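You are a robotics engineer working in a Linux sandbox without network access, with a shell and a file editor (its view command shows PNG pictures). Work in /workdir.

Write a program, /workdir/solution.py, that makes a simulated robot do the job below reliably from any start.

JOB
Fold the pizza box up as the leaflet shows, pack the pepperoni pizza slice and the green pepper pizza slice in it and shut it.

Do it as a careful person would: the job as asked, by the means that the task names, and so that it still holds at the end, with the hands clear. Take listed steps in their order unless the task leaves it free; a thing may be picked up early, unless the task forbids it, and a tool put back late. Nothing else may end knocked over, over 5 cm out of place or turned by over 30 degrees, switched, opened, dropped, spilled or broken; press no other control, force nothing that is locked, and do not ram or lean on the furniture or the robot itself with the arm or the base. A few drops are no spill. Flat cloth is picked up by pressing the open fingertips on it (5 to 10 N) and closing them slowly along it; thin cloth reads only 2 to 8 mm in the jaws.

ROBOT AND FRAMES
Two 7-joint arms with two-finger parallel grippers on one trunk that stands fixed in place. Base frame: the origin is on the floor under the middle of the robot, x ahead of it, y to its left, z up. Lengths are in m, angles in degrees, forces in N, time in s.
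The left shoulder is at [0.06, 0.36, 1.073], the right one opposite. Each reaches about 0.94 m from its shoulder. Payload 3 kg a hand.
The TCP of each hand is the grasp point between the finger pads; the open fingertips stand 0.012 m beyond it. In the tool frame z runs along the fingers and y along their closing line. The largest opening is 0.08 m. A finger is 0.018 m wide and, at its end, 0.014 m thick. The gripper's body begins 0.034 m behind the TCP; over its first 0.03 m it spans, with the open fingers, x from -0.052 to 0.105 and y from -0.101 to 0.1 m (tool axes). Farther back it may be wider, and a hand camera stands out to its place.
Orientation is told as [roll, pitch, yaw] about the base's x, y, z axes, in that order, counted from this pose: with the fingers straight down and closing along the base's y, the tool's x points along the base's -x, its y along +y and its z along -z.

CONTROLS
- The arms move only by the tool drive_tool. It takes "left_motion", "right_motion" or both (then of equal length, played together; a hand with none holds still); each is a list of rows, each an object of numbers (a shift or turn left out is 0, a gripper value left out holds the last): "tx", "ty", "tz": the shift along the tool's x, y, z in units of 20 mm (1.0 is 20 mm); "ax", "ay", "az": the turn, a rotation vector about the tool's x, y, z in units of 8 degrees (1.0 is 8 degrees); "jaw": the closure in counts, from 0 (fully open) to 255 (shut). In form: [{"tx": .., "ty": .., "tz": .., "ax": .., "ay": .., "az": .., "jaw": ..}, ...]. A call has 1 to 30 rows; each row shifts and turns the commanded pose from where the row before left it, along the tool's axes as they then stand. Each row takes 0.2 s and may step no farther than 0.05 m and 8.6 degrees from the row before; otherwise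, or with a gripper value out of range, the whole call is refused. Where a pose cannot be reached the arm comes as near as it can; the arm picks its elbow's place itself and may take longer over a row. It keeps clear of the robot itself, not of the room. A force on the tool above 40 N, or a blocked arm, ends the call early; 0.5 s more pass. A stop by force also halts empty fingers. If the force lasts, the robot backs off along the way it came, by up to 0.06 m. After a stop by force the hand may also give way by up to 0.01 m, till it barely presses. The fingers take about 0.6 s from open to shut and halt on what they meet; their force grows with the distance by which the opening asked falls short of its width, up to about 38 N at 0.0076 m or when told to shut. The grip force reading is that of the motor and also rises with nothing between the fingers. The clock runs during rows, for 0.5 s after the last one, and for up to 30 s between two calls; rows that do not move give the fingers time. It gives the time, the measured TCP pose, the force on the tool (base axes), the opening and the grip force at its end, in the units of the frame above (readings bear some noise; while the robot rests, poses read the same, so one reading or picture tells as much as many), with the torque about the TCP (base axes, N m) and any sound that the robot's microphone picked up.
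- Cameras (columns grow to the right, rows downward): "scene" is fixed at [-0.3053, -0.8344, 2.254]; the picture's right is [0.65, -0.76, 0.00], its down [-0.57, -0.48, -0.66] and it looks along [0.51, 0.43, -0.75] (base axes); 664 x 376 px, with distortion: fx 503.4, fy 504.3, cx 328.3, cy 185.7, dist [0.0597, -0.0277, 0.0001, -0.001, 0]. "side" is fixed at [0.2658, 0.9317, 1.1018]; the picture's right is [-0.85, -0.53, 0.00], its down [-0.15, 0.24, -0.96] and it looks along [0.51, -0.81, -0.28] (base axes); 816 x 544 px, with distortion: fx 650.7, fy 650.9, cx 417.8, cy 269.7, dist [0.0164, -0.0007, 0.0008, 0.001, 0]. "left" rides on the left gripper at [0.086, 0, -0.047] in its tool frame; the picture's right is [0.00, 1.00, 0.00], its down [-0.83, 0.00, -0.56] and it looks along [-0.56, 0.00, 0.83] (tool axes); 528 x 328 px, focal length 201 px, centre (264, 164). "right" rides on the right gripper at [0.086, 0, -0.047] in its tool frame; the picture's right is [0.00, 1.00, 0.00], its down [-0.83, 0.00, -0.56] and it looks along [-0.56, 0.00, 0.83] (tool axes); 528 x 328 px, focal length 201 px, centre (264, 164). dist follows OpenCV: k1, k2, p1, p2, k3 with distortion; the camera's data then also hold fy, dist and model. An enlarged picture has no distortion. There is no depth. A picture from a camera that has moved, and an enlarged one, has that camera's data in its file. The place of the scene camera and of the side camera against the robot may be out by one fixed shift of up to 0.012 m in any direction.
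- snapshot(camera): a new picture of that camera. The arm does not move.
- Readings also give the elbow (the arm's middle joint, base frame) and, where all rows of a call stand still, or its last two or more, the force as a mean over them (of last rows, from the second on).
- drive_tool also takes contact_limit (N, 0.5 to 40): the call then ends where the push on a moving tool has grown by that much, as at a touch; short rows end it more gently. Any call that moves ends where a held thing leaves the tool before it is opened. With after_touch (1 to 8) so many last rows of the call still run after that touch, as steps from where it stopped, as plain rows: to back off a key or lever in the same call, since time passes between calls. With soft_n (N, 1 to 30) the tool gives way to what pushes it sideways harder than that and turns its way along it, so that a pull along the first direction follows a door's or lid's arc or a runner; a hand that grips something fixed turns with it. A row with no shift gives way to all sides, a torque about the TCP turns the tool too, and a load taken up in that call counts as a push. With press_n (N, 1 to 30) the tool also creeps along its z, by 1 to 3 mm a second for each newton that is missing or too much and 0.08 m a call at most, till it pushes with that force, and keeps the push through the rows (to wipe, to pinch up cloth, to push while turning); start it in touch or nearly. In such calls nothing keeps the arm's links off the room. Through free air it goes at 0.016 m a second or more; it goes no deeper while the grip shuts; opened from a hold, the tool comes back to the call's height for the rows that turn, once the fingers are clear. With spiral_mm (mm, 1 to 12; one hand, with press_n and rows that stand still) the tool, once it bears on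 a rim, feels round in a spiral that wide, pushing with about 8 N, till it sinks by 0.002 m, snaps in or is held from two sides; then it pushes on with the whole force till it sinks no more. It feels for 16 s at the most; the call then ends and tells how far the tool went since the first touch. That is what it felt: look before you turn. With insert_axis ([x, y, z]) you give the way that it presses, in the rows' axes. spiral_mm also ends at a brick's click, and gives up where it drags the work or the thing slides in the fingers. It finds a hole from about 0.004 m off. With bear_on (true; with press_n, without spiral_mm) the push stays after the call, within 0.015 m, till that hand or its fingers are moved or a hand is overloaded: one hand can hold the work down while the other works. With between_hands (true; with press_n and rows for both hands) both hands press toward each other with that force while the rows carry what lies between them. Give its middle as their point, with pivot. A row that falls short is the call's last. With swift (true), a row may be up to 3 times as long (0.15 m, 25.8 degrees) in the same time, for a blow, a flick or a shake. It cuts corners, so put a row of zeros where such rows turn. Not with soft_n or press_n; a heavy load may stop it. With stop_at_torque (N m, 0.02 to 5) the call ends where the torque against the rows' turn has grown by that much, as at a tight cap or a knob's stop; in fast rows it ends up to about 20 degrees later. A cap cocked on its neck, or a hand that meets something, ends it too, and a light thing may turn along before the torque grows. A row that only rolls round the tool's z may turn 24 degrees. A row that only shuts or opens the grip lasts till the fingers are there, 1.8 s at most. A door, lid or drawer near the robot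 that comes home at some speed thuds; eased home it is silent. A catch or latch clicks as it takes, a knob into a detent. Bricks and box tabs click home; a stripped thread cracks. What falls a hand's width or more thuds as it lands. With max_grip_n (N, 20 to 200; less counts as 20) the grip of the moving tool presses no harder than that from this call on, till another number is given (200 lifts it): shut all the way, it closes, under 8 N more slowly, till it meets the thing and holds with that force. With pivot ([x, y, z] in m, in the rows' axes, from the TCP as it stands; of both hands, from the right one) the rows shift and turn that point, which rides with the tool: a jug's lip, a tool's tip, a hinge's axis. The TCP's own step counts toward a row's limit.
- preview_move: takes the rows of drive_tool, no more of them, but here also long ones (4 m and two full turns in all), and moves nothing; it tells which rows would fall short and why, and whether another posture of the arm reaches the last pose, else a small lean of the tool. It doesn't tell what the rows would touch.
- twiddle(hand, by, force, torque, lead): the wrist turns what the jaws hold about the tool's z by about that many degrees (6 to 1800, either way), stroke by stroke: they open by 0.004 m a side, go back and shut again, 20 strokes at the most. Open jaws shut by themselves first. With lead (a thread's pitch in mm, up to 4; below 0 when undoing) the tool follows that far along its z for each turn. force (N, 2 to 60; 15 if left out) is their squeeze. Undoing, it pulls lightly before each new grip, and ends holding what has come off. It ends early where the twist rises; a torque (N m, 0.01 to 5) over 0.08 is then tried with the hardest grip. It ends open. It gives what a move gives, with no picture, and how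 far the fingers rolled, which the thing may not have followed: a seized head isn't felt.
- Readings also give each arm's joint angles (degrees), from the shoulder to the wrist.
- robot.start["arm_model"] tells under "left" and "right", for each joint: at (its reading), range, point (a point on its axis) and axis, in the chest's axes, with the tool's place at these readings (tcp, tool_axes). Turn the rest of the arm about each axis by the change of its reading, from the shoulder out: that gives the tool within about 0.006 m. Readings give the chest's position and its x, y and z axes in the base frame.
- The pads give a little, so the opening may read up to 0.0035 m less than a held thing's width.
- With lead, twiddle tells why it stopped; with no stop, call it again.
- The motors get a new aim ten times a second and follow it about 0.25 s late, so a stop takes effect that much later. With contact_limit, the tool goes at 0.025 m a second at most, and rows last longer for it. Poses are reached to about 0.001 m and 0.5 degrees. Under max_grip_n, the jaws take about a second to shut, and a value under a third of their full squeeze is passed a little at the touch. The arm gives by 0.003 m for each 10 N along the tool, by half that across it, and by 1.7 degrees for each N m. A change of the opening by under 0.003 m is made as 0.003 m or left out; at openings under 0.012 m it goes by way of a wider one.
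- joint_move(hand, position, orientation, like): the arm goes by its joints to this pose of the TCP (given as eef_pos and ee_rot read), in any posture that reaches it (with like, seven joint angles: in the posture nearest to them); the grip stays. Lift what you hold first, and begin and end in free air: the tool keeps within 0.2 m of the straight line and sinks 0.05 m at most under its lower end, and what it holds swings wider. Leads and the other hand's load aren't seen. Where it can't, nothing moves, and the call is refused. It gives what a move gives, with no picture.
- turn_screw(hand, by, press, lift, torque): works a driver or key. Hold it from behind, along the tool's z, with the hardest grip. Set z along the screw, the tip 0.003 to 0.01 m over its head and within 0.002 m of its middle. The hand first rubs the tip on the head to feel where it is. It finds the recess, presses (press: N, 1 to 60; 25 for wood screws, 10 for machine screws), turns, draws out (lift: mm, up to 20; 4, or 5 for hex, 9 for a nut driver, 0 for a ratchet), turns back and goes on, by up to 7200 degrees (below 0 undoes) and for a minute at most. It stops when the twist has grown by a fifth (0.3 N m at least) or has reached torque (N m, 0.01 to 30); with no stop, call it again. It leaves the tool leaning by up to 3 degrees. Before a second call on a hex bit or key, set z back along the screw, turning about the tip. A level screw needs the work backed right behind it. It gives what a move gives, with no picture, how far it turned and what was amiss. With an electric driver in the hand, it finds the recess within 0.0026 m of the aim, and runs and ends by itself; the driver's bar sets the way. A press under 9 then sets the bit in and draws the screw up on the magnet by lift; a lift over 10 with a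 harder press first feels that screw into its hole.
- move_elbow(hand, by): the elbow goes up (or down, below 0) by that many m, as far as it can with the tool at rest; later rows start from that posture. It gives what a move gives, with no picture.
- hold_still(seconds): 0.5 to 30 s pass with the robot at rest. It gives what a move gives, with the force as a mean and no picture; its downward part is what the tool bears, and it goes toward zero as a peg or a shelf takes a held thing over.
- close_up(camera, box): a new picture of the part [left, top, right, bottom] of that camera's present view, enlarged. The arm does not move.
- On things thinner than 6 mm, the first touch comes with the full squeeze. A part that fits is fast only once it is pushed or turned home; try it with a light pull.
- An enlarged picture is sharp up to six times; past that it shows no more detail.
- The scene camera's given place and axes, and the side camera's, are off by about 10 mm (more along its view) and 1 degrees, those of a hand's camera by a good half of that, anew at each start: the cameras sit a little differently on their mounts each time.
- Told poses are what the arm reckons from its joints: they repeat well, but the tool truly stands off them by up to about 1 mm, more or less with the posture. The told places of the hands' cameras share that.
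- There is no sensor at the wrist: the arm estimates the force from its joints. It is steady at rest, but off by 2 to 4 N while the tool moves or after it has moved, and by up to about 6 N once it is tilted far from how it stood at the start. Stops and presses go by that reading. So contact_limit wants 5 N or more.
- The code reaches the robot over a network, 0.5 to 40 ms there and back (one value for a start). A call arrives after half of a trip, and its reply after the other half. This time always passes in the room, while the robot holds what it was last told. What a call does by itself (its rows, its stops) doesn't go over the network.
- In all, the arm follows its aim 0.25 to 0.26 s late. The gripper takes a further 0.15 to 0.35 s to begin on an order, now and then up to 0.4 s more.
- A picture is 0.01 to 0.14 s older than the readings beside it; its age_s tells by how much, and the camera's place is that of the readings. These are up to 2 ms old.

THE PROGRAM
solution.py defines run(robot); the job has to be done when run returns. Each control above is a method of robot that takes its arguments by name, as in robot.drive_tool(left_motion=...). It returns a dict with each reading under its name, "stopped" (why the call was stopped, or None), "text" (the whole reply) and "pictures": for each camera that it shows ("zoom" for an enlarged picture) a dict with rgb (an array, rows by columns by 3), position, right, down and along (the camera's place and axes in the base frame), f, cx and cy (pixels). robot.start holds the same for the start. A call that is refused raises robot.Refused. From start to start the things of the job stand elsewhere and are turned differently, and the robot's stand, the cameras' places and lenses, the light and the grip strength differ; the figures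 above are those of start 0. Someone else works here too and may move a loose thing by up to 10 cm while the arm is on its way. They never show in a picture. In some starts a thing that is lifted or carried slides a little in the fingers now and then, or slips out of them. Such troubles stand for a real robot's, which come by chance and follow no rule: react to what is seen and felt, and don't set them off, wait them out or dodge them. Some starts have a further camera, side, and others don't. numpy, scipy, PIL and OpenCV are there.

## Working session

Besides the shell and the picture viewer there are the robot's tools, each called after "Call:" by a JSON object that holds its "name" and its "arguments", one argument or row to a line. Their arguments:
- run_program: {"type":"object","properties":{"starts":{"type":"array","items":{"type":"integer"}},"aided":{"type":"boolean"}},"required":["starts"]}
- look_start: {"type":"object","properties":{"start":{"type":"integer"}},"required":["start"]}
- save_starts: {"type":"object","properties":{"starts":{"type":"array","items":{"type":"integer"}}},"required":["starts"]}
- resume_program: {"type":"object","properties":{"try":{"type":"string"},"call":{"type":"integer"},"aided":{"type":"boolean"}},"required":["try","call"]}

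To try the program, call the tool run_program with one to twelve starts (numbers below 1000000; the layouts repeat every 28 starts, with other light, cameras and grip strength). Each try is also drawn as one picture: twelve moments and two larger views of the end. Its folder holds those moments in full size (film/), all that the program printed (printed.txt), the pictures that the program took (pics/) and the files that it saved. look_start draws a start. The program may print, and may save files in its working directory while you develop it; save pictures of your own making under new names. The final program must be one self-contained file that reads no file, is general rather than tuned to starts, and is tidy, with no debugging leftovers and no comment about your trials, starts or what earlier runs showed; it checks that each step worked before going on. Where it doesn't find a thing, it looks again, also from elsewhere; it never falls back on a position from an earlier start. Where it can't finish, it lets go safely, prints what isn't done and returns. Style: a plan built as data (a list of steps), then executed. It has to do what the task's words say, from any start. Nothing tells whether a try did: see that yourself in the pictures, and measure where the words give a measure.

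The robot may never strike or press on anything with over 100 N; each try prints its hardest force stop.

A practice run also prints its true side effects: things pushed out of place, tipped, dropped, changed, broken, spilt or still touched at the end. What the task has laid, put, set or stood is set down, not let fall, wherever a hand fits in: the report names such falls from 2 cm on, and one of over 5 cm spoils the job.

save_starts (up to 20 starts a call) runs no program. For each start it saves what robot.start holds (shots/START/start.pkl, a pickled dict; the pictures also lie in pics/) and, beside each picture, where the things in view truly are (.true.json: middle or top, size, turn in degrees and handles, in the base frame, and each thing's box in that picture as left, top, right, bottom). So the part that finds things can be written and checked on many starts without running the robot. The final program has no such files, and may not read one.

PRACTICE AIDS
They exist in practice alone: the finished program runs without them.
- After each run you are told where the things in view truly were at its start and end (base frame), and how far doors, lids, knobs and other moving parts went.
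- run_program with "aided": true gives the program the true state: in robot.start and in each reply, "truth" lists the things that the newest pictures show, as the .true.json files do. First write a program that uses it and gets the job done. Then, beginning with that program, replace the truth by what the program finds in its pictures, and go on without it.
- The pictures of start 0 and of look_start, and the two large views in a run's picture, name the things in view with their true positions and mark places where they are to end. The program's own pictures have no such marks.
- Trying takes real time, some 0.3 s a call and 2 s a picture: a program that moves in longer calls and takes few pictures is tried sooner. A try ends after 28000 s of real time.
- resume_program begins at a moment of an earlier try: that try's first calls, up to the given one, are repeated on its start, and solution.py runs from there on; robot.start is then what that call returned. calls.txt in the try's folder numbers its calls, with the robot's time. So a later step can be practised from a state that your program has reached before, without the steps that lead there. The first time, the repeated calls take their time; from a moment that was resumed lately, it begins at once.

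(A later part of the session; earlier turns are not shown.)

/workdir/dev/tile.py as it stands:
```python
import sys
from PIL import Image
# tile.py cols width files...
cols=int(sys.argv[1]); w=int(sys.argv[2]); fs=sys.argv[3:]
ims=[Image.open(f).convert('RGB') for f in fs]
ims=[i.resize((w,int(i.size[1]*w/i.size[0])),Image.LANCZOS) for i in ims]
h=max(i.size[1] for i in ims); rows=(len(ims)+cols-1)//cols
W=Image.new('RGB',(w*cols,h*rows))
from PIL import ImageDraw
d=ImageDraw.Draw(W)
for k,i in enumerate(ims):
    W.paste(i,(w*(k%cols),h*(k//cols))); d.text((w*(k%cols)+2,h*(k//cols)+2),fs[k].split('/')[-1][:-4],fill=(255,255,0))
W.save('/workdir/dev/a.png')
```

View /workdir/dev/a.png

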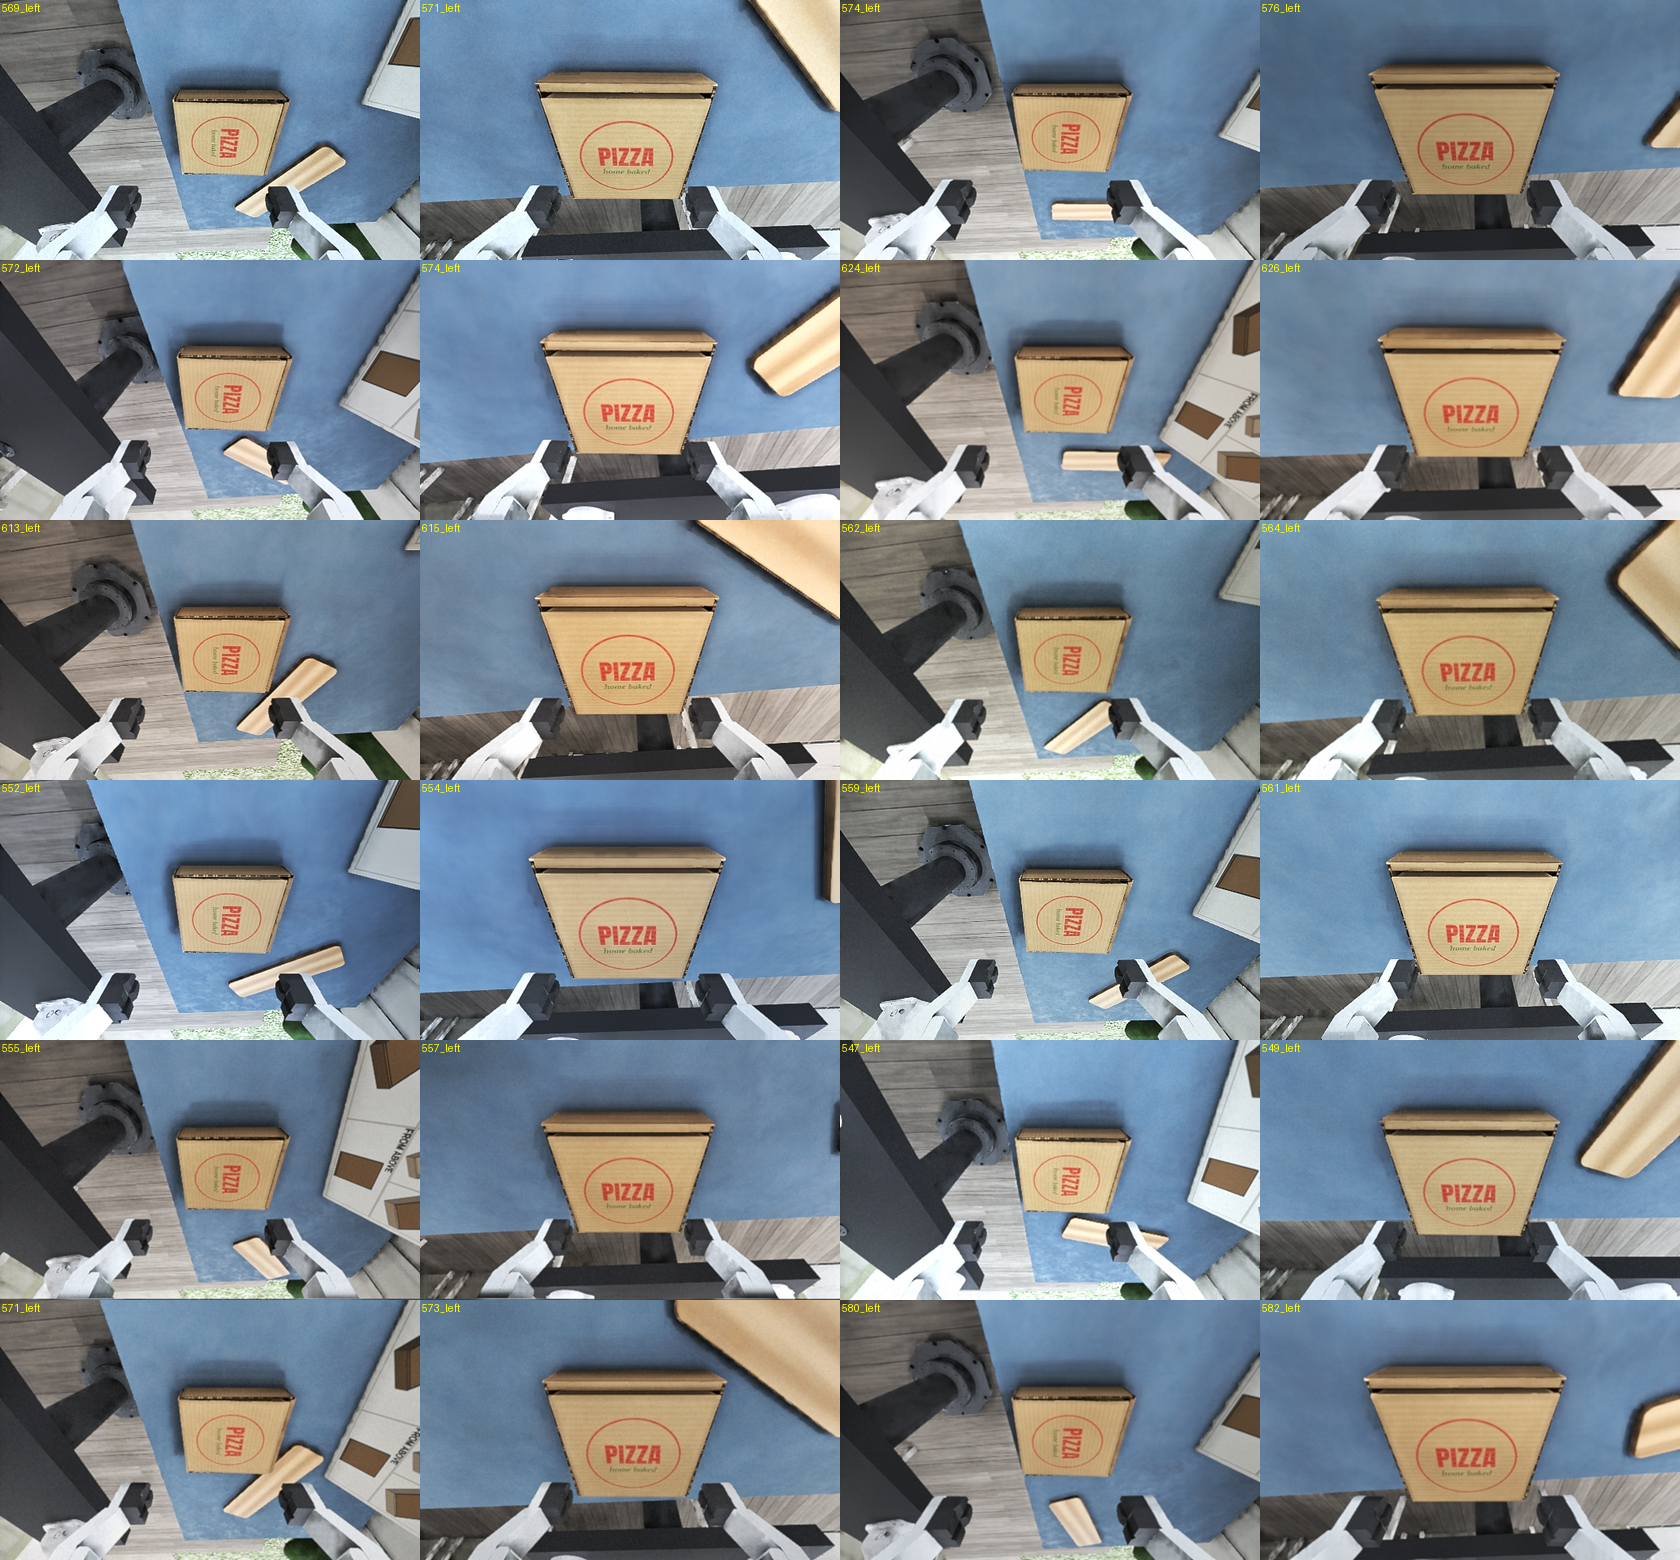

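Call:
{"name": "run_program", "arguments": {
  "starts": [1055,1056,1057,1058,1059,1060,1061,1062,1063,1064,1065,1066],
  "aided": false
}}

```text
start 1055: the program ran to its end; ended at 1214 s after 591 calls; force stops 0; side effects: none; picture: runs/138_start1055/film.png
truly, at the start (base frame, m): pizza box middle [0.687, 0.231, 0.741], turned -5.0 degrees; pepperoni pizza slice middle [0.906, -0.234, 0.761], turned 62.0 degrees; pizza box inside top [0.687, 0.232, 0.743], turned -5.0 degrees; green pepper pizza slice middle [0.77, -0.151, 0.761], turned 57.0 degrees; pizza box left back ear middle [0.583, 0.36, 0.741], turned to 0.0 degrees (shut 90.0, open 0.0); pizza box left side middle [0.572, 0.241, 0.741], turned to 0.0 degrees (shut 90.0, open 0.0); pizza box back wall middle [0.698, 0.351, 0.741], turned to -0.0 degrees (shut 90.0, open 0.0); pizza box left lid wing middle [0.603, 0.478, 0.741], turned to 0.0 degrees (shut 90.0, open 0.0); pizza box lid middle [0.708, 0.466, 0.741], turned to 0.0 degrees (shut 90.0, open 0.0); pizza box right back ear middle [0.813, 0.34, 0.741], turned to 0.0 degrees (shut 90.0, open 0.0); pizza box left front ear middle [0.561, 0.119, 0.741], turned to -0.0 degrees (shut 90.0, open 0.0); pizza box right side middle [0.802, 0.221, 0.741], turned to 0.0 degrees (shut 90.0, open 0.0); pizza box front wall middle [0.677, 0.11, 0.741], turned to -0.0 degrees (shut 90.0, open 0.0); serving board middle [0.838, -0.192, 0.746], turned 59.0 degrees; pizza box right lid wing middle [0.813, 0.46, 0.741], turned to 0.0 degrees (shut 90.0, open 0.0); pizza box wall top middle [0.674, 0.083, 0.741], turned to -0.0 degrees (shut 90.0, open 0.0)
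truly, at the end (base frame, m): pizza box middle [0.652, 0.059, 0.741], turned 86.0 degrees; pepperoni pizza slice middle [0.685, 0.053, 0.752], turned 176.0 degrees; pizza box inside top [0.65, 0.059, 0.743], turned 86.0 degrees; green pepper pizza slice middle [0.607, 0.059, 0.752], turned 176.0 degrees
truly, parts that move: pizza box left back ear turns from 90 (shut) to 0 (open) degrees: 0 at the start, -11.1 to 143 on the way, 89.4 at the end; pizza box left side turns from 90 (shut) to 0 (open) degrees: 0 at the start, 0 to 139.8 on the way, 89.4 at the end; pizza box back wall turns from 90 (shut) to 0 (open) degrees: -0 at the start, -0.3 to 90.5 on the way, 87.6 at the end; pizza box left lid wing turns from 90 (shut) to 0 (open) degrees: 0 at the start, -0.2 to 99 on the way, 87.6 at the end; pizza box lid turns from 90 (shut) to 0 (open) degrees: 0 at the start, -2.7 to 89.7 on the way, 89.7 at the end; pizza box right back ear turns from 90 (shut) to 0 (open) degrees: 0 at the start, -9.2 to 143.4 on the way, 89.4 at the end; pizza box left front ear turns from 90 (shut) to 0 (open) degrees: -0 at the start, -11.1 to 146.3 on the way, 89.6 at the end; pizza box right side turns from 90 (shut) to 0 (open) degrees: 0 at the start, 0 to 138.9 on the way, 89.4 at the end
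The pepperoni slice did not stay in the jaws.
The box is folded, packed and shut.

start 1056: the program ran to its end; ended at 1074 s after 509 calls; force stops 0; side effects: none; picture: runs/138_start1056/film.png
truly, at the start (base frame, m): pizza box middle [0.64, 0.282, 0.741], turned 9.0 degrees; pepperoni pizza slice middle [0.783, -0.066, 0.761], turned -168.0 degrees; pizza box inside top [0.639, 0.283, 0.743], turned 9.0 degrees; green pepper pizza slice middle [0.809, -0.224, 0.761], turned -173.0 degrees; serving board middle [0.796, -0.145, 0.746], turned -171.0 degrees; pizza box left back ear middle [0.506, 0.382, 0.741], turned to 0.0 degrees (shut 90.0, open 0.0); pizza box left side middle [0.525, 0.263, 0.741], turned to 0.0 degrees (shut 90.0, open 0.0); pizza box left lid wing middle [0.497, 0.501, 0.741], turned to 0.0 degrees (shut 90.0, open 0.0); pizza box back wall middle [0.62, 0.401, 0.741], turned to -0.0 degrees (shut 90.0, open 0.0); pizza box lid middle [0.602, 0.515, 0.741], turned to 0.0 degrees (shut 90.0, open 0.0); pizza box left front ear middle [0.545, 0.142, 0.741], turned to -0.0 degrees (shut 90.0, open 0.0); pizza box inner wall middle [0.668, 0.109, 0.741], turned to 0.0 degrees (shut 90.0, open 0.0); pizza box wall top middle [0.663, 0.136, 0.741], turned to -0.0 degrees (shut 90.0, open 0.0); pizza box front wall middle [0.659, 0.163, 0.741], turned to -0.0 degrees (shut 90.0, open 0.0); pizza box right back ear middle [0.734, 0.419, 0.741], turned to 0.0 degrees (shut 90.0, open 0.0); pizza box right side middle [0.754, 0.3, 0.741], turned to 0.0 degrees (shut 90.0, open 0.0)
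truly, at the end (base frame, m): pizza box middle [0.625, 0.098, 0.741], turned 83.0 degrees; pepperoni pizza slice middle [0.657, 0.091, 0.752], turned 173.0 degrees; pizza box inside top [0.624, 0.098, 0.743], turned 83.0 degrees; green pepper pizza slice middle [0.581, 0.099, 0.752], turned 173.0 degrees
truly, parts that move: pizza box left back ear turns from 90 (shut) to 0 (open) degrees: 0 at the start, -11.9 to 143.2 on the way, 89.5 at the end; pizza box left side turns from 90 (shut) to 0 (open) degrees: 0 at the start, 0 to 140.3 on the way, 89.4 at the end; pizza box left lid wing turns from 90 (shut) to 0 (open) degrees: 0 at the start, 0 to 98.5 on the way, 87.6 at the end; pizza box back wall turns from 90 (shut) to 0 (open) degrees: -0 at the start, -0.3 to 90.5 on the way, 88.2 at the end; pizza box lid turns from 90 (shut) to 0 (open) degrees: 0 at the start, -1.9 to 89.4 on the way, 89.4 at the end; pizza box left front ear turns from 90 (shut) to 0 (open) degrees: -0 at the start, -12 to 147.1 on the way, 89.6 at the end; pizza box inner wall turns from 90 (shut) to 0 (open) degrees: 0 at the start, 0 to 114.5 on the way, 99.5 at the end; pizza box wall top turns from 90 (shut) to 0 (open) degrees: -0 at the start, -0 to 91.1 on the way, 79.5 at the end
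The box is folded, packed and shut.

start 1057: the program ran to its end; ended at 1170 s after 567 calls; force stops 0; side effects: none; picture: runs/138_start1057/film.png
truly, at the start (base frame, m): pizza box middle [0.644, 0.249, 0.741], turned 3.0 degrees; pepperoni pizza slice middle [0.862, -0.058, 0.761], turned 175.0 degrees; pizza box inside top [0.644, 0.251, 0.743], turned 3.0 degrees; green pepper pizza slice middle [0.839, -0.216, 0.761], turned 170.0 degrees; pizza box left back ear middle [0.522, 0.363, 0.741], turned to 0.0 degrees (shut 90.0, open 0.0); pizza box left side middle [0.529, 0.242, 0.741], turned to 0.0 degrees (shut 90.0, open 0.0); pizza box back wall middle [0.638, 0.369, 0.741], turned to -0.0 degrees (shut 90.0, open 0.0); pizza box inner wall middle [0.654, 0.074, 0.741], turned to 0.0 degrees (shut 90.0, open 0.0); serving board middle [0.851, -0.137, 0.746], turned 172.0 degrees; pizza box left lid wing middle [0.525, 0.482, 0.741], turned to 0.0 degrees (shut 90.0, open 0.0); pizza box left front ear middle [0.536, 0.12, 0.741], turned to -0.0 degrees (shut 90.0, open 0.0); pizza box wall top middle [0.652, 0.101, 0.741], turned to -0.0 degrees (shut 90.0, open 0.0); pizza box lid middle [0.631, 0.485, 0.741], turned to 0.0 degrees (shut 90.0, open 0.0); pizza box front wall middle [0.651, 0.128, 0.741], turned to -0.0 degrees (shut 90.0, open 0.0); pizza box right back ear middle [0.753, 0.375, 0.741], turned to 0.0 degrees (shut 90.0, open 0.0); pizza box right side middle [0.76, 0.255, 0.741], turned to 0.0 degrees (shut 90.0, open 0.0)
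truly, at the end (base frame, m): pizza box middle [0.631, 0.089, 0.741], turned 85.0 degrees; pepperoni pizza slice middle [0.666, 0.084, 0.752], turned 175.0 degrees; pizza box inside top [0.63, 0.089, 0.743], turned 85.0 degrees; green pepper pizza slice middle [0.587, 0.09, 0.752], turned 175.0 degrees
truly, parts that move: pizza box left back ear turns from 90 (shut) to 0 (open) degrees: 0 at the start, -11.7 to 143.7 on the way, 89.4 at the end; pizza box left side turns from 90 (shut) to 0 (open) degrees: 0 at the start, 0 to 140.1 on the way, 89.4 at the end; pizza box back wall turns from 90 (shut) to 0 (open) degrees: -0 at the start, -0.2 to 90.5 on the way, 87.9 at the end; pizza box inner wall turns from 90 (shut) to 0 (open) degrees: 0 at the start, 0 to 108.2 on the way, 97.8 at the end; pizza box left lid wing turns from 90 (shut) to 0 (open) degrees: 0 at the start, -0.1 to 99 on the way, 87.6 at the end; pizza box left front ear turns from 90 (shut) to 0 (open) degrees: -0 at the start, -11.7 to 146 on the way, 89.6 at the end; pizza box wall top turns from 90 (shut) to 0 (open) degrees: -0 at the start, -0 to 96.5 on the way, 81.2 at the end; pizza box lid turns from 90 (shut) to 0 (open) degrees: 0 at the start, -1.6 to 89.5 on the way, 89.5 at the end
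The box is folded, packed and shut.

start 1058: the program ran to its end; ended at 1098 s after 523 calls; force stops 0; side effects: none; picture: runs/138_start1058/film.png
truly, at the start (base frame, m): pizza box middle [0.682, 0.236, 0.741], turned 4.0 degrees; pepperoni pizza slice middle [0.621, -0.101, 0.761], turned -136.0 degrees; pizza box inside top [0.681, 0.237, 0.743], turned 4.0 degrees; green pepper pizza slice middle [0.727, -0.221, 0.761], turned -141.0 degrees; serving board middle [0.674, -0.161, 0.746], turned -139.0 degrees; pizza box left side middle [0.566, 0.228, 0.741], turned to 0.0 degrees (shut 90.0, open 0.0); pizza box left front ear middle [0.574, 0.106, 0.741], turned to -0.0 degrees (shut 90.0, open 0.0); pizza box left back ear middle [0.559, 0.348, 0.741], turned to 0.0 degrees (shut 90.0, open 0.0); pizza box inner wall middle [0.693, 0.061, 0.741], turned to 0.0 degrees (shut 90.0, open 0.0); pizza box wall top middle [0.691, 0.088, 0.741], turned to -0.0 degrees (shut 90.0, open 0.0); pizza box front wall middle [0.689, 0.115, 0.741], turned to -0.0 degrees (shut 90.0, open 0.0); pizza box back wall middle [0.674, 0.356, 0.741], turned to -0.0 degrees (shut 90.0, open 0.0); pizza box left lid wing middle [0.561, 0.468, 0.741], turned to 0.0 degrees (shut 90.0, open 0.0)
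truly, at the end (base frame, m): pizza box middle [0.562, 0.157, 0.741], turned 84.0 degrees; pepperoni pizza slice middle [0.516, 0.159, 0.752], turned -5.0 degrees; pizza box inside top [0.56, 0.157, 0.743], turned 84.0 degrees; green pepper pizza slice middle [0.595, 0.151, 0.752], turned 174.0 degrees; pizza box right back ear middle [0.475, 0.231, 0.766], turned to 89.5 degrees (shut 90.0, open 0.0); pizza box right lid wing middle [0.568, 0.245, 0.774], turned to 87.6 degrees (shut 90.0, open 0.0)
truly, parts that move: pizza box left side turns from 90 (shut) to 0 (open) degrees: 0 at the start, 0 to 139.1 on the way, 89.3 at the end; pizza box left front ear turns from 90 (shut) to 0 (open) degrees: -0 at the start, -9.6 to 145.5 on the way, 89.6 at the end; pizza box left back ear turns from 90 (shut) to 0 (open) degrees: 0 at the start, -9.6 to 143 on the way, 89.5 at the end; pizza box inner wall turns from 90 (shut) to 0 (open) degrees: 0 at the start, 0 to 112.2 on the way, 98.9 at the end; pizza box wall top turns from 90 (shut) to 0 (open) degrees: -0 at the start, -0 to 95 on the way, 80.1 at the end; pizza box front wall turns from 90 (shut) to 0 (open) degrees: -0 at the start, -0.1 to 90.7 on the way, 89.5 at the end; pizza box back wall turns from 90 (shut) to 0 (open) degrees: -0 at the start, -0.2 to 90.6 on the way, 88.5 at the end; pizza box left lid wing turns from 90 (shut) to 0 (open) degrees: 0 at the start, -0.1 to 98.9 on the way, 87.6 at the end
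The box is folded, packed and shut.

start 1059: the program ran to its end; ended at 1126 s after 545 calls; force stops 0; side effects: none; picture: runs/138_start1059/film.png
truly, at the start (base frame, m): pizza box middle [0.7, 0.11, 0.741], turned -7.0 degrees; pepperoni pizza slice middle [0.913, -0.218, 0.761], turned 90.0 degrees; pizza box inside top [0.7, 0.112, 0.743], turned -7.0 degrees; green pepper pizza slice middle [0.753, -0.211, 0.761], turned 85.0 degrees; pizza box left back ear middle [0.601, 0.245, 0.741], turned to 0.0 degrees (shut 90.0, open 0.0); pizza box left lid wing middle [0.626, 0.362, 0.741], turned to 0.0 degrees (shut 90.0, open 0.0); serving board middle [0.833, -0.214, 0.746], turned 87.0 degrees; pizza box inner wall middle [0.677, -0.063, 0.741], turned to 0.0 degrees (shut 90.0, open 0.0); pizza box left side middle [0.585, 0.125, 0.741], turned to 0.0 degrees (shut 90.0, open 0.0); pizza box back wall middle [0.716, 0.23, 0.741], turned to -0.0 degrees (shut 90.0, open 0.0); pizza box lid middle [0.731, 0.345, 0.741], turned to 0.0 degrees (shut 90.0, open 0.0); pizza box wall top middle [0.681, -0.037, 0.741], turned to -0.0 degrees (shut 90.0, open 0.0); pizza box front wall middle [0.684, -0.009, 0.741], turned to -0.0 degrees (shut 90.0, open 0.0); pizza box left front ear middle [0.569, 0.004, 0.741], turned to -0.0 degrees (shut 90.0, open 0.0); pizza box lid flap middle [0.745, 0.455, 0.741], turned to 0.0 degrees (shut 90.0, open 0.0); pizza box right front ear middle [0.799, -0.026, 0.741], turned to -0.0 degrees (shut 90.0, open 0.0)
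truly, at the end (base frame, m): pizza box middle [0.628, 0.088, 0.741], turned 85.0 degrees; pepperoni pizza slice middle [0.66, 0.08, 0.752], turned 176.0 degrees; pizza box inside top [0.627, 0.088, 0.743], turned 85.0 degrees; green pepper pizza slice middle [0.582, 0.088, 0.752], turned 176.0 degrees
truly, parts that move: pizza box left back ear turns from 90 (shut) to 0 (open) degrees: 0 at the start, -7.2 to 144 on the way, 89.4 at the end; pizza box left lid wing turns from 90 (shut) to 0 (open) degrees: 0 at the start, -0.1 to 98.9 on the way, 87.6 at the end; pizza box inner wall turns from 90 (shut) to 0 (open) degrees: 0 at the start, 0 to 112.2 on the way, 97.8 at the end; pizza box left side turns from 90 (shut) to 0 (open) degrees: 0 at the start, 0 to 138 on the way, 89.3 at the end; pizza box back wall turns from 90 (shut) to 0 (open) degrees: -0 at the start, -0.2 to 90.5 on the way, 87.9 at the end; pizza box lid turns from 90 (shut) to 0 (open) degrees: 0 at the start, -1.7 to 90 on the way, 90 at the end; pizza box wall top turns from 90 (shut) to 0 (open) degrees: -0 at the start, -0 to 96.2 on the way, 81.2 at the end; pizza box front wall turns from 90 (shut) to 0 (open) degrees: -0 at the start, -0.1 to 90.6 on the way, 89.5 at the end
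The box is folded, packed and shut.

start 1060: the program ran to its end; ended at 1098 s after 517 calls; force stops 0; side effects: none; picture: runs/138_start1060/film.png
truly, at the start (base frame, m): pizza box middle [0.616, 0.134, 0.741], turned -3.0 degrees; pepperoni pizza slice middle [0.591, -0.345, 0.761], turned 0.0 degrees; pizza box inside top [0.616, 0.136, 0.743], turned -3.0 degrees; green pepper pizza slice middle [0.598, -0.185, 0.761], turned -5.0 degrees; pizza box back wall middle [0.622, 0.254, 0.741], turned to -0.0 degrees (shut 90.0, open 0.0); serving board middle [0.595, -0.265, 0.746], turned -3.0 degrees; pizza box left side middle [0.501, 0.14, 0.741], turned to 0.0 degrees (shut 90.0, open 0.0); pizza box left back ear middle [0.507, 0.26, 0.741], turned to 0.0 degrees (shut 90.0, open 0.0); pizza box right side middle [0.732, 0.128, 0.741], turned to 0.0 degrees (shut 90.0, open 0.0); pizza box front wall middle [0.61, 0.013, 0.741], turned to -0.0 degrees (shut 90.0, open 0.0); pizza box right back ear middle [0.737, 0.248, 0.741], turned to 0.0 degrees (shut 90.0, open 0.0); pizza box left front ear middle [0.495, 0.017, 0.741], turned to -0.0 degrees (shut 90.0, open 0.0); pizza box wall top middle [0.609, -0.014, 0.741], turned to -0.0 degrees (shut 90.0, open 0.0); pizza box lid middle [0.628, 0.37, 0.741], turned to 0.0 degrees (shut 90.0, open 0.0); pizza box inner wall middle [0.607, -0.041, 0.741], turned to 0.0 degrees (shut 90.0, open 0.0); pizza box right front ear middle [0.725, 0.006, 0.741], turned to -0.0 degrees (shut 90.0, open 0.0)
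truly, at the end (base frame, m): pizza box middle [0.578, 0.102, 0.741], turned 81.0 degrees; pepperoni pizza slice middle [0.53, 0.108, 0.752], turned -9.0 degrees; pizza box inside top [0.576, 0.102, 0.743], turned 81.0 degrees; green pepper pizza slice middle [0.611, 0.095, 0.752], turned -9.0 degrees
truly, parts that move: pizza box back wall turns from 90 (shut) to 0 (open) degrees: -0 at the start, -0.2 to 90.5 on the way, 88 at the end; pizza box left side turns from 90 (shut) to 0 (open) degrees: 0 at the start, 0 to 142.9 on the way, 89.5 at the end; pizza box left back ear turns from 90 (shut) to 0 (open) degrees: 0 at the start, -14.6 to 144.2 on the way, 89.4 at the end; pizza box right side turns from 90 (shut) to 0 (open) degrees: 0 at the start, 0 to 138.8 on the way, 88.9 at the end; pizza box front wall turns from 90 (shut) to 0 (open) degrees: -0 at the start, -0.1 to 90.7 on the way, 89.5 at the end; pizza box right back ear turns from 90 (shut) to 0 (open) degrees: 0 at the start, -8.9 to 141.2 on the way, 89.4 at the end; pizza box left front ear turns from 90 (shut) to 0 (open) degrees: -0 at the start, -14.3 to 145 on the way, 89.6 at the end; pizza box wall top turns from 90 (shut) to 0 (open) degrees: -0 at the start, -0 to 91.2 on the way, 79.5 at the end
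The box is folded, packed and shut.

start 1061: the program ran to its end; ended at 1093 s after 529 calls; force stops 0; side effects: none; picture: runs/138_start1061/film.png
truly, at the start (base frame, m): pizza box middle [0.703, 0.151, 0.741], turned 0.0 degrees; pepperoni pizza slice middle [0.754, -0.128, 0.761], turned 89.0 degrees; pizza box inside top [0.703, 0.152, 0.743], turned 0.0 degrees; green pepper pizza slice middle [0.594, -0.118, 0.761], turned 84.0 degrees; serving board middle [0.674, -0.123, 0.746], turned 86.0 degrees; pizza box left back ear middle [0.587, 0.271, 0.741], turned to 0.0 degrees (shut 90.0, open 0.0); pizza box left side middle [0.587, 0.151, 0.741], turned to 0.0 degrees (shut 90.0, open 0.0); pizza box left lid wing middle [0.597, 0.39, 0.741], turned to 0.0 degrees (shut 90.0, open 0.0); pizza box left front ear middle [0.587, 0.029, 0.741], turned to -0.0 degrees (shut 90.0, open 0.0); pizza box inner wall middle [0.702, -0.024, 0.741], turned to 0.0 degrees (shut 90.0, open 0.0); pizza box back wall middle [0.703, 0.272, 0.741], turned to -0.0 degrees (shut 90.0, open 0.0); pizza box wall top middle [0.702, 0.003, 0.741], turned to -0.0 degrees (shut 90.0, open 0.0); pizza box front wall middle [0.703, 0.03, 0.741], turned to -0.0 degrees (shut 90.0, open 0.0); pizza box lid middle [0.703, 0.387, 0.741], turned to 0.0 degrees (shut 90.0, open 0.0)
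truly, at the end (base frame, m): pizza box middle [0.622, 0.107, 0.741], turned 86.0 degrees; pepperoni pizza slice middle [0.653, 0.103, 0.752], turned 176.0 degrees; pizza box inside top [0.62, 0.107, 0.743], turned 86.0 degrees; green pepper pizza slice middle [0.577, 0.108, 0.752], turned 176.0 degrees
truly, parts that move: pizza box left back ear turns from 90 (shut) to 0 (open) degrees: 0 at the start, -17 to 143.1 on the way, 89.4 at the end; pizza box left side turns from 90 (shut) to 0 (open) degrees: 0 at the start, 0 to 143.6 on the way, 89.5 at the end; pizza box left lid wing turns from 90 (shut) to 0 (open) degrees: 0 at the start, 0 to 98.5 on the way, 87.7 at the end; pizza box left front ear turns from 90 (shut) to 0 (open) degrees: -0 at the start, -16.6 to 146.4 on the way, 89.6 at the end; pizza box inner wall turns from 90 (shut) to 0 (open) degrees: 0 at the start, 0 to 111.3 on the way, 99.5 at the end; pizza box back wall turns from 90 (shut) to 0 (open) degrees: -0 at the start, -0.3 to 90.5 on the way, 87.8 at the end; pizza box wall top turns from 90 (shut) to 0 (open) degrees: -0 at the start, -0 to 93.5 on the way, 79.5 at the end; pizza box front wall turns from 90 (shut) to 0 (open) degrees: -0 at the start, -0.1 to 90.7 on the way, 89.5 at the end
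The box is folded, packed and shut.

start 1062: the program ran to its end; ended at 1090 s after 520 calls; force stops 0; side effects: none; picture: runs/138_start1062/film.png
truly, at the start (base frame, m): pizza box middle [0.699, 0.178, 0.741], turned 38.0 degrees; pepperoni pizza slice middle [0.668, -0.2, 0.761], turned -60.0 degrees; pizza box inside top [0.698, 0.18, 0.743], turned 38.0 degrees; green pepper pizza slice middle [0.812, -0.129, 0.761], turned -65.0 degrees; pizza box back wall middle [0.625, 0.274, 0.741], turned to -0.0 degrees (shut 90.0, open 0.0); pizza box lid middle [0.554, 0.365, 0.741], turned to 0.0 degrees (shut 90.0, open 0.0); pizza box left back ear middle [0.534, 0.203, 0.741], turned to 0.0 degrees (shut 90.0, open 0.0); pizza box left lid wing middle [0.469, 0.303, 0.741], turned to 0.0 degrees (shut 90.0, open 0.0); pizza box right back ear middle [0.717, 0.344, 0.741], turned to 0.0 degrees (shut 90.0, open 0.0); pizza box right lid wing middle [0.636, 0.432, 0.741], turned to 0.0 degrees (shut 90.0, open 0.0); pizza box left side middle [0.607, 0.108, 0.741], turned to 0.0 degrees (shut 90.0, open 0.0); pizza box lid flap middle [0.486, 0.453, 0.741], turned to 0.0 degrees (shut 90.0, open 0.0); pizza box right side middle [0.79, 0.249, 0.741], turned to 0.0 degrees (shut 90.0, open 0.0); pizza box front wall middle [0.773, 0.083, 0.741], turned to -0.0 degrees (shut 90.0, open 0.0); pizza box left front ear middle [0.682, 0.011, 0.741], turned to -0.0 degrees (shut 90.0, open 0.0)
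truly, at the end (base frame, m): pizza box middle [0.623, 0.097, 0.741], turned 86.0 degrees; pepperoni pizza slice middle [0.576, 0.099, 0.752], turned -3.0 degrees; pizza box inside top [0.621, 0.097, 0.743], turned 86.0 degrees; green pepper pizza slice middle [0.654, 0.091, 0.752], turned -4.0 degrees
truly, parts that move: pizza box back wall turns from 90 (shut) to 0 (open) degrees: -0 at the start, -0.2 to 90.5 on the way, 87.5 at the end; pizza box lid turns from 90 (shut) to 0 (open) degrees: 0 at the start, -1.5 to 90.5 on the way, 90.5 at the end; pizza box left back ear turns from 90 (shut) to 0 (open) degrees: 0 at the start, -16.4 to 142.1 on the way, 89.4 at the end; pizza box left lid wing turns from 90 (shut) to 0 (open) degrees: 0 at the start, -0.3 to 99.2 on the way, 87.7 at the end; pizza box right back ear turns from 90 (shut) to 0 (open) degrees: 0 at the start, -9.7 to 140.9 on the way, 89.4 at the end; pizza box right lid wing turns from 90 (shut) to 0 (open) degrees: 0 at the start, -0.2 to 99 on the way, 87.6 at the end; pizza box left side turns from 90 (shut) to 0 (open) degrees: 0 at the start, 0 to 143.3 on the way, 89.5 at the end; pizza box lid flap turns from 90 (shut) to 0 (open) degrees: 0 at the start, 0 to 113.1 on the way, 88.8 at the end
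The box is folded, packed and shut.

start 1063: the program ran to its end; ended at 1133 s after 553 calls; force stops 0; side effects: none; picture: runs/138_start1063/film.png
truly, at the start (base frame, m): pizza box middle [0.663, 0.161, 0.741], turned 3.0 degrees; pepperoni pizza slice middle [0.778, -0.101, 0.761], turned 121.0 degrees; pizza box inside top [0.663, 0.163, 0.743], turned 3.0 degrees; green pepper pizza slice middle [0.636, -0.175, 0.761], turned 116.0 degrees; pizza box left back ear middle [0.542, 0.276, 0.741], turned to 0.0 degrees (shut 90.0, open 0.0); pizza box left side middle [0.547, 0.156, 0.741], turned to 0.0 degrees (shut 90.0, open 0.0); pizza box back wall middle [0.657, 0.282, 0.741], turned to -0.0 degrees (shut 90.0, open 0.0); pizza box left lid wing middle [0.546, 0.396, 0.741], turned to 0.0 degrees (shut 90.0, open 0.0); pizza box left front ear middle [0.553, 0.034, 0.741], turned to -0.0 degrees (shut 90.0, open 0.0); pizza box lid middle [0.652, 0.397, 0.741], turned to 0.0 degrees (shut 90.0, open 0.0); pizza box front wall middle [0.668, 0.041, 0.741], turned to -0.0 degrees (shut 90.0, open 0.0); serving board middle [0.707, -0.138, 0.746], turned 118.0 degrees; pizza box wall top middle [0.67, 0.013, 0.741], turned to -0.0 degrees (shut 90.0, open 0.0); pizza box right back ear middle [0.773, 0.287, 0.741], turned to 0.0 degrees (shut 90.0, open 0.0); pizza box right side middle [0.778, 0.167, 0.741], turned to 0.0 degrees (shut 90.0, open 0.0); pizza box inner wall middle [0.671, -0.014, 0.741], turned to 0.0 degrees (shut 90.0, open 0.0)
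truly, at the end (base frame, m): pizza box middle [0.62, 0.119, 0.741], turned 83.0 degrees; pepperoni pizza slice middle [0.651, 0.112, 0.752], turned 173.0 degrees; pizza box inside top [0.618, 0.12, 0.743], turned 83.0 degrees; green pepper pizza slice middle [0.574, 0.122, 0.752], turned 173.0 degrees
truly, parts that move: pizza box left back ear turns from 90 (shut) to 0 (open) degrees: 0 at the start, -6.9 to 144.6 on the way, 89.4 at the end; pizza box left side turns from 90 (shut) to 0 (open) degrees: 0 at the start, 0 to 137.9 on the way, 89.2 at the end; pizza box back wall turns from 90 (shut) to 0 (open) degrees: -0 at the start, -0.2 to 90.5 on the way, 88 at the end; pizza box left lid wing turns from 90 (shut) to 0 (open) degrees: 0 at the start, 0 to 98.8 on the way, 87.6 at the end; pizza box left front ear turns from 90 (shut) to 0 (open) degrees: -0 at the start, -6.9 to 146.5 on the way, 89.6 at the end; pizza box lid turns from 90 (shut) to 0 (open) degrees: 0 at the start, -3.1 to 89.3 on the way, 89.3 at the end; pizza box front wall turns from 90 (shut) to 0 (open) degrees: -0 at the start, -0.1 to 90.6 on the way, 89.5 at the end; pizza box wall top turns from 90 (shut) to 0 (open) degrees: -0 at the start, -0 to 95.9 on the way, 80.2 at the end
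The box is folded, packed and shut.

start 1064: the program ran to its end; ended at 1134 s after 531 calls; force stops 0; side effects: none; picture: runs/138_start1064/film.png
truly, at the start (base frame, m): pizza box middle [0.713, 0.284, 0.741], turned -180.0 degrees; pepperoni pizza slice middle [0.77, -0.177, 0.761], turned 80.0 degrees; pizza box inside top [0.713, 0.283, 0.743], turned -180.0 degrees; green pepper pizza slice middle [0.614, -0.141, 0.761], turned 75.0 degrees; serving board middle [0.692, -0.159, 0.746], turned 77.0 degrees; pizza box right side middle [0.597, 0.284, 0.741], turned to 0.0 degrees (shut 90.0, open 0.0); pizza box right back ear middle [0.598, 0.164, 0.741], turned to 0.0 degrees (shut 90.0, open 0.0); pizza box lid flap middle [0.714, -0.063, 0.741], turned to 0.0 degrees (shut 90.0, open 0.0); pizza box right front ear middle [0.597, 0.407, 0.741], turned to -0.0 degrees (shut 90.0, open 0.0); pizza box right lid wing middle [0.608, 0.045, 0.741], turned to 0.0 degrees (shut 90.0, open 0.0); pizza box back wall middle [0.713, 0.164, 0.741], turned to -0.0 degrees (shut 90.0, open 0.0); pizza box lid middle [0.714, 0.048, 0.741], turned to 0.0 degrees (shut 90.0, open 0.0); pizza box front wall middle [0.713, 0.405, 0.741], turned to -0.0 degrees (shut 90.0, open 0.0); pizza box wall top middle [0.713, 0.433, 0.741], turned to -0.0 degrees (shut 90.0, open 0.0); pizza box left lid wing middle [0.819, 0.045, 0.741], turned to 0.0 degrees (shut 90.0, open 0.0); pizza box inner wall middle [0.713, 0.46, 0.741], turned to 0.0 degrees (shut 90.0, open 0.0)
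truly, at the end (base frame, m): pizza box middle [0.633, 0.087, 0.741], turned 86.0 degrees; pepperoni pizza slice middle [0.667, 0.081, 0.752], turned 176.0 degrees; pizza box inside top [0.631, 0.087, 0.743], turned 86.0 degrees; green pepper pizza slice middle [0.588, 0.088, 0.752], turned 176.0 degrees
truly, parts that move: pizza box right side turns from 90 (shut) to 0 (open) degrees: 0 at the start, 0 to 139.3 on the way, 89.2 at the end; pizza box right back ear turns from 90 (shut) to 0 (open) degrees: 0 at the start, -10 to 141.8 on the way, 89.4 at the end; pizza box lid flap turns from 90 (shut) to 0 (open) degrees: 0 at the start, -0.3 to 112.6 on the way, 89.6 at the end; pizza box right front ear turns from 90 (shut) to 0 (open) degrees: -0 at the start, -10 to 147.6 on the way, 89.6 at the end; pizza box right lid wing turns from 90 (shut) to 0 (open) degrees: 0 at the start, 0 to 98.9 on the way, 87.6 at the end; pizza box back wall turns from 90 (shut) to 0 (open) degrees: -0 at the start, -0.2 to 90.5 on the way, 88 at the end; pizza box lid turns from 90 (shut) to 0 (open) degrees: 0 at the start, -1.6 to 89.8 on the way, 89.8 at the end; pizza box front wall turns from 90 (shut) to 0 (open) degrees: -0 at the start, -0.1 to 90.7 on the way, 89.6 at the end
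The box is folded, packed and shut.

start 1065: the program ran to its end; ended at 1036 s after 488 calls; force stops 0; side effects: none; picture: runs/138_start1065/film.png
truly, at the start (base frame, m): pizza box middle [0.642, 0.087, 0.741], turned -3.0 degrees; pepperoni pizza slice middle [0.618, -0.292, 0.761], turned -115.0 degrees; pizza box inside top [0.642, 0.088, 0.743], turned -3.0 degrees; green pepper pizza slice middle [0.759, -0.367, 0.761], turned -120.0 degrees; pizza box left side middle [0.526, 0.092, 0.741], turned to 0.0 degrees (shut 90.0, open 0.0); pizza box left front ear middle [0.521, -0.03, 0.741], turned to -0.0 degrees (shut 90.0, open 0.0); pizza box left back ear middle [0.532, 0.212, 0.741], turned to 0.0 degrees (shut 90.0, open 0.0); serving board middle [0.688, -0.329, 0.746], turned -118.0 degrees; pizza box front wall middle [0.636, -0.034, 0.741], turned to -0.0 degrees (shut 90.0, open 0.0); pizza box wall top middle [0.635, -0.061, 0.741], turned to -0.0 degrees (shut 90.0, open 0.0); pizza box inner wall middle [0.633, -0.088, 0.741], turned to 0.0 degrees (shut 90.0, open 0.0); pizza box back wall middle [0.648, 0.207, 0.741], turned to -0.0 degrees (shut 90.0, open 0.0); pizza box right side middle [0.757, 0.081, 0.741], turned to 0.0 degrees (shut 90.0, open 0.0); pizza box left lid wing middle [0.548, 0.331, 0.741], turned to 0.0 degrees (shut 90.0, open 0.0); pizza box right front ear middle [0.751, -0.041, 0.741], turned to -0.0 degrees (shut 90.0, open 0.0); pizza box lid middle [0.653, 0.323, 0.741], turned to 0.0 degrees (shut 90.0, open 0.0)
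truly, at the end (base frame, m): pizza box middle [0.631, 0.088, 0.741], turned 86.0 degrees; pepperoni pizza slice middle [0.586, 0.089, 0.752], turned -4.0 degrees; pizza box inside top [0.629, 0.088, 0.743], turned 86.0 degrees; green pepper pizza slice middle [0.664, 0.082, 0.752], turned -4.0 degrees
truly, parts that move: pizza box left side turns from 90 (shut) to 0 (open) degrees: 0 at the start, 0 to 140.8 on the way, 89.6 at the end; pizza box left front ear turns from 90 (shut) to 0 (open) degrees: -0 at the start, -13.2 to 147.3 on the way, 89.6 at the end; pizza box left back ear turns from 90 (shut) to 0 (open) degrees: 0 at the start, -13.2 to 142.8 on the way, 89.4 at the end; pizza box front wall turns from 90 (shut) to 0 (open) degrees: -0 at the start, -0.1 to 90.8 on the way, 89.5 at the end; pizza box wall top turns from 90 (shut) to 0 (open) degrees: -0 at the start, -0 to 97 on the way, 80.2 at the end; pizza box inner wall turns from 90 (shut) to 0 (open) degrees: 0 at the start, 0 to 110.5 on the way, 98.8 at the end; pizza box back wall turns from 90 (shut) to 0 (open) degrees: -0 at the start, -0.2 to 90.5 on the way, 87.5 at the end; pizza box right side turns from 90 (shut) to 0 (open) degrees: 0 at the start, 0 to 140.8 on the way, 89.4 at the end
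The box is folded, packed and shut.

start 1066: the program ran to its end; ended at 1093 s after 528 calls; force stops 0; side effects: none; picture: runs/138_start1066/film.png
truly, at the start (base frame, m): pizza box middle [0.731, 0.213, 0.741], turned -8.0 degrees; pepperoni pizza slice middle [0.679, -0.252, 0.761], turned -72.0 degrees; pizza box inside top [0.732, 0.215, 0.743], turned -8.0 degrees; green pepper pizza slice middle [0.833, -0.21, 0.761], turned -77.0 degrees; pizza box left back ear middle [0.633, 0.348, 0.741], turned to 0.0 degrees (shut 90.0, open 0.0); pizza box left side middle [0.617, 0.229, 0.741], turned to 0.0 degrees (shut 90.0, open 0.0); pizza box left lid wing middle [0.659, 0.465, 0.741], turned to 0.0 degrees (shut 90.0, open 0.0); pizza box back wall middle [0.748, 0.333, 0.741], turned to -0.0 degrees (shut 90.0, open 0.0); serving board middle [0.756, -0.231, 0.746], turned -75.0 degrees; pizza box left front ear middle [0.601, 0.107, 0.741], turned to -0.0 degrees (shut 90.0, open 0.0); pizza box lid middle [0.763, 0.447, 0.741], turned to 0.0 degrees (shut 90.0, open 0.0); pizza box front wall middle [0.715, 0.094, 0.741], turned to -0.0 degrees (shut 90.0, open 0.0); pizza box right back ear middle [0.862, 0.317, 0.741], turned to 0.0 degrees (shut 90.0, open 0.0); pizza box wall top middle [0.712, 0.066, 0.741], turned to -0.0 degrees (shut 90.0, open 0.0); pizza box right side middle [0.846, 0.198, 0.741], turned to 0.0 degrees (shut 90.0, open 0.0); pizza box inner wall middle [0.708, 0.04, 0.741], turned to 0.0 degrees (shut 90.0, open 0.0)
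truly, at the end (base frame, m): pizza box middle [0.649, 0.058, 0.741], turned 86.0 degrees; pepperoni pizza slice middle [0.605, 0.062, 0.752], turned -5.0 degrees; pizza box inside top [0.647, 0.058, 0.743], turned 86.0 degrees; green pepper pizza slice middle [0.68, 0.053, 0.752], turned -4.0 degrees
truly, parts that move: pizza box left back ear turns from 90 (shut) to 0 (open) degrees: 0 at the start, -13.9 to 142.2 on the way, 89.5 at the end; pizza box left side turns from 90 (shut) to 0 (open) degrees: 0 at the start, 0 to 141.2 on the way, 89.3 at the end; pizza box left lid wing turns from 90 (shut) to 0 (open) degrees: 0 at the start, 0 to 99.1 on the way, 87.6 at the end; pizza box back wall turns from 90 (shut) to 0 (open) degrees: -0 at the start, -0.3 to 90.5 on the way, 88.9 at the end; pizza box left front ear turns from 90 (shut) to 0 (open) degrees: -0 at the start, -13.9 to 147.7 on the way, 89.6 at the end; pizza box lid turns from 90 (shut) to 0 (open) degrees: 0 at the start, -1.7 to 88.9 on the way, 88.9 at the end; pizza box front wall turns from 90 (shut) to 0 (open) degrees: -0 at the start, -0.1 to 90.7 on the way, 89.5 at the end; pizza box right back ear turns from 90 (shut) to 0 (open) degrees: 0 at the start, -12.4 to 141 on the way, 89.5 at the end
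The box is folded, packed and shut.
```

```bash
cd /workdir; fs=""; for s in $(seq 1055 1066); do fs="$fs $(ls runs/138_start$s/pics/*_left.png | sort -V | tail -2 | tr '\n' ' ')"; done; python3 dev/tile.py 6 280 $fs; cp dev/a.png dev/ends138.png; for r in 137_start1046 138_start1055; do ls runs/$r/pics/*_right.png | sort -V | tail -24 | xargs -n1 basename | tr '\n' ' '; echo; done; python3 dev/tile.py 6 280 $(ls runs/137_start1046/pics/*_right.png | sort -V | tail -18) $(ls runs/138_start1055/pics/*_right.png | sort -V | tail -18); cp dev/a.png dev/slips.png
```

```text
276_right.png 284_right.png 296_right.png 343_right.png 367_right.png 387_right.png 413_right.png 434_right.png 467_right.png 471_right.png 489_right.png 496_right.png 497_right.png 501_right.png 505_right.png 520_right.png 524_right.png 549_right.png 555_right.png 556_right.png 560_right.png 569_right.png 576_right.png 577_right.png 
314_right.png 377_right.png 401_right.png 421_right.png 425_right.png 438_right.png 442_right.png 463_right.png 497_right.png 501_right.png 510_right.png 517_right.png 518_right.png 522_right.png 526_right.png 543_right.png 547_right.png 559_right.png 568_right.png 569_right.png 573_right.png 582_right.png 589_right.png 590_right.png 
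```

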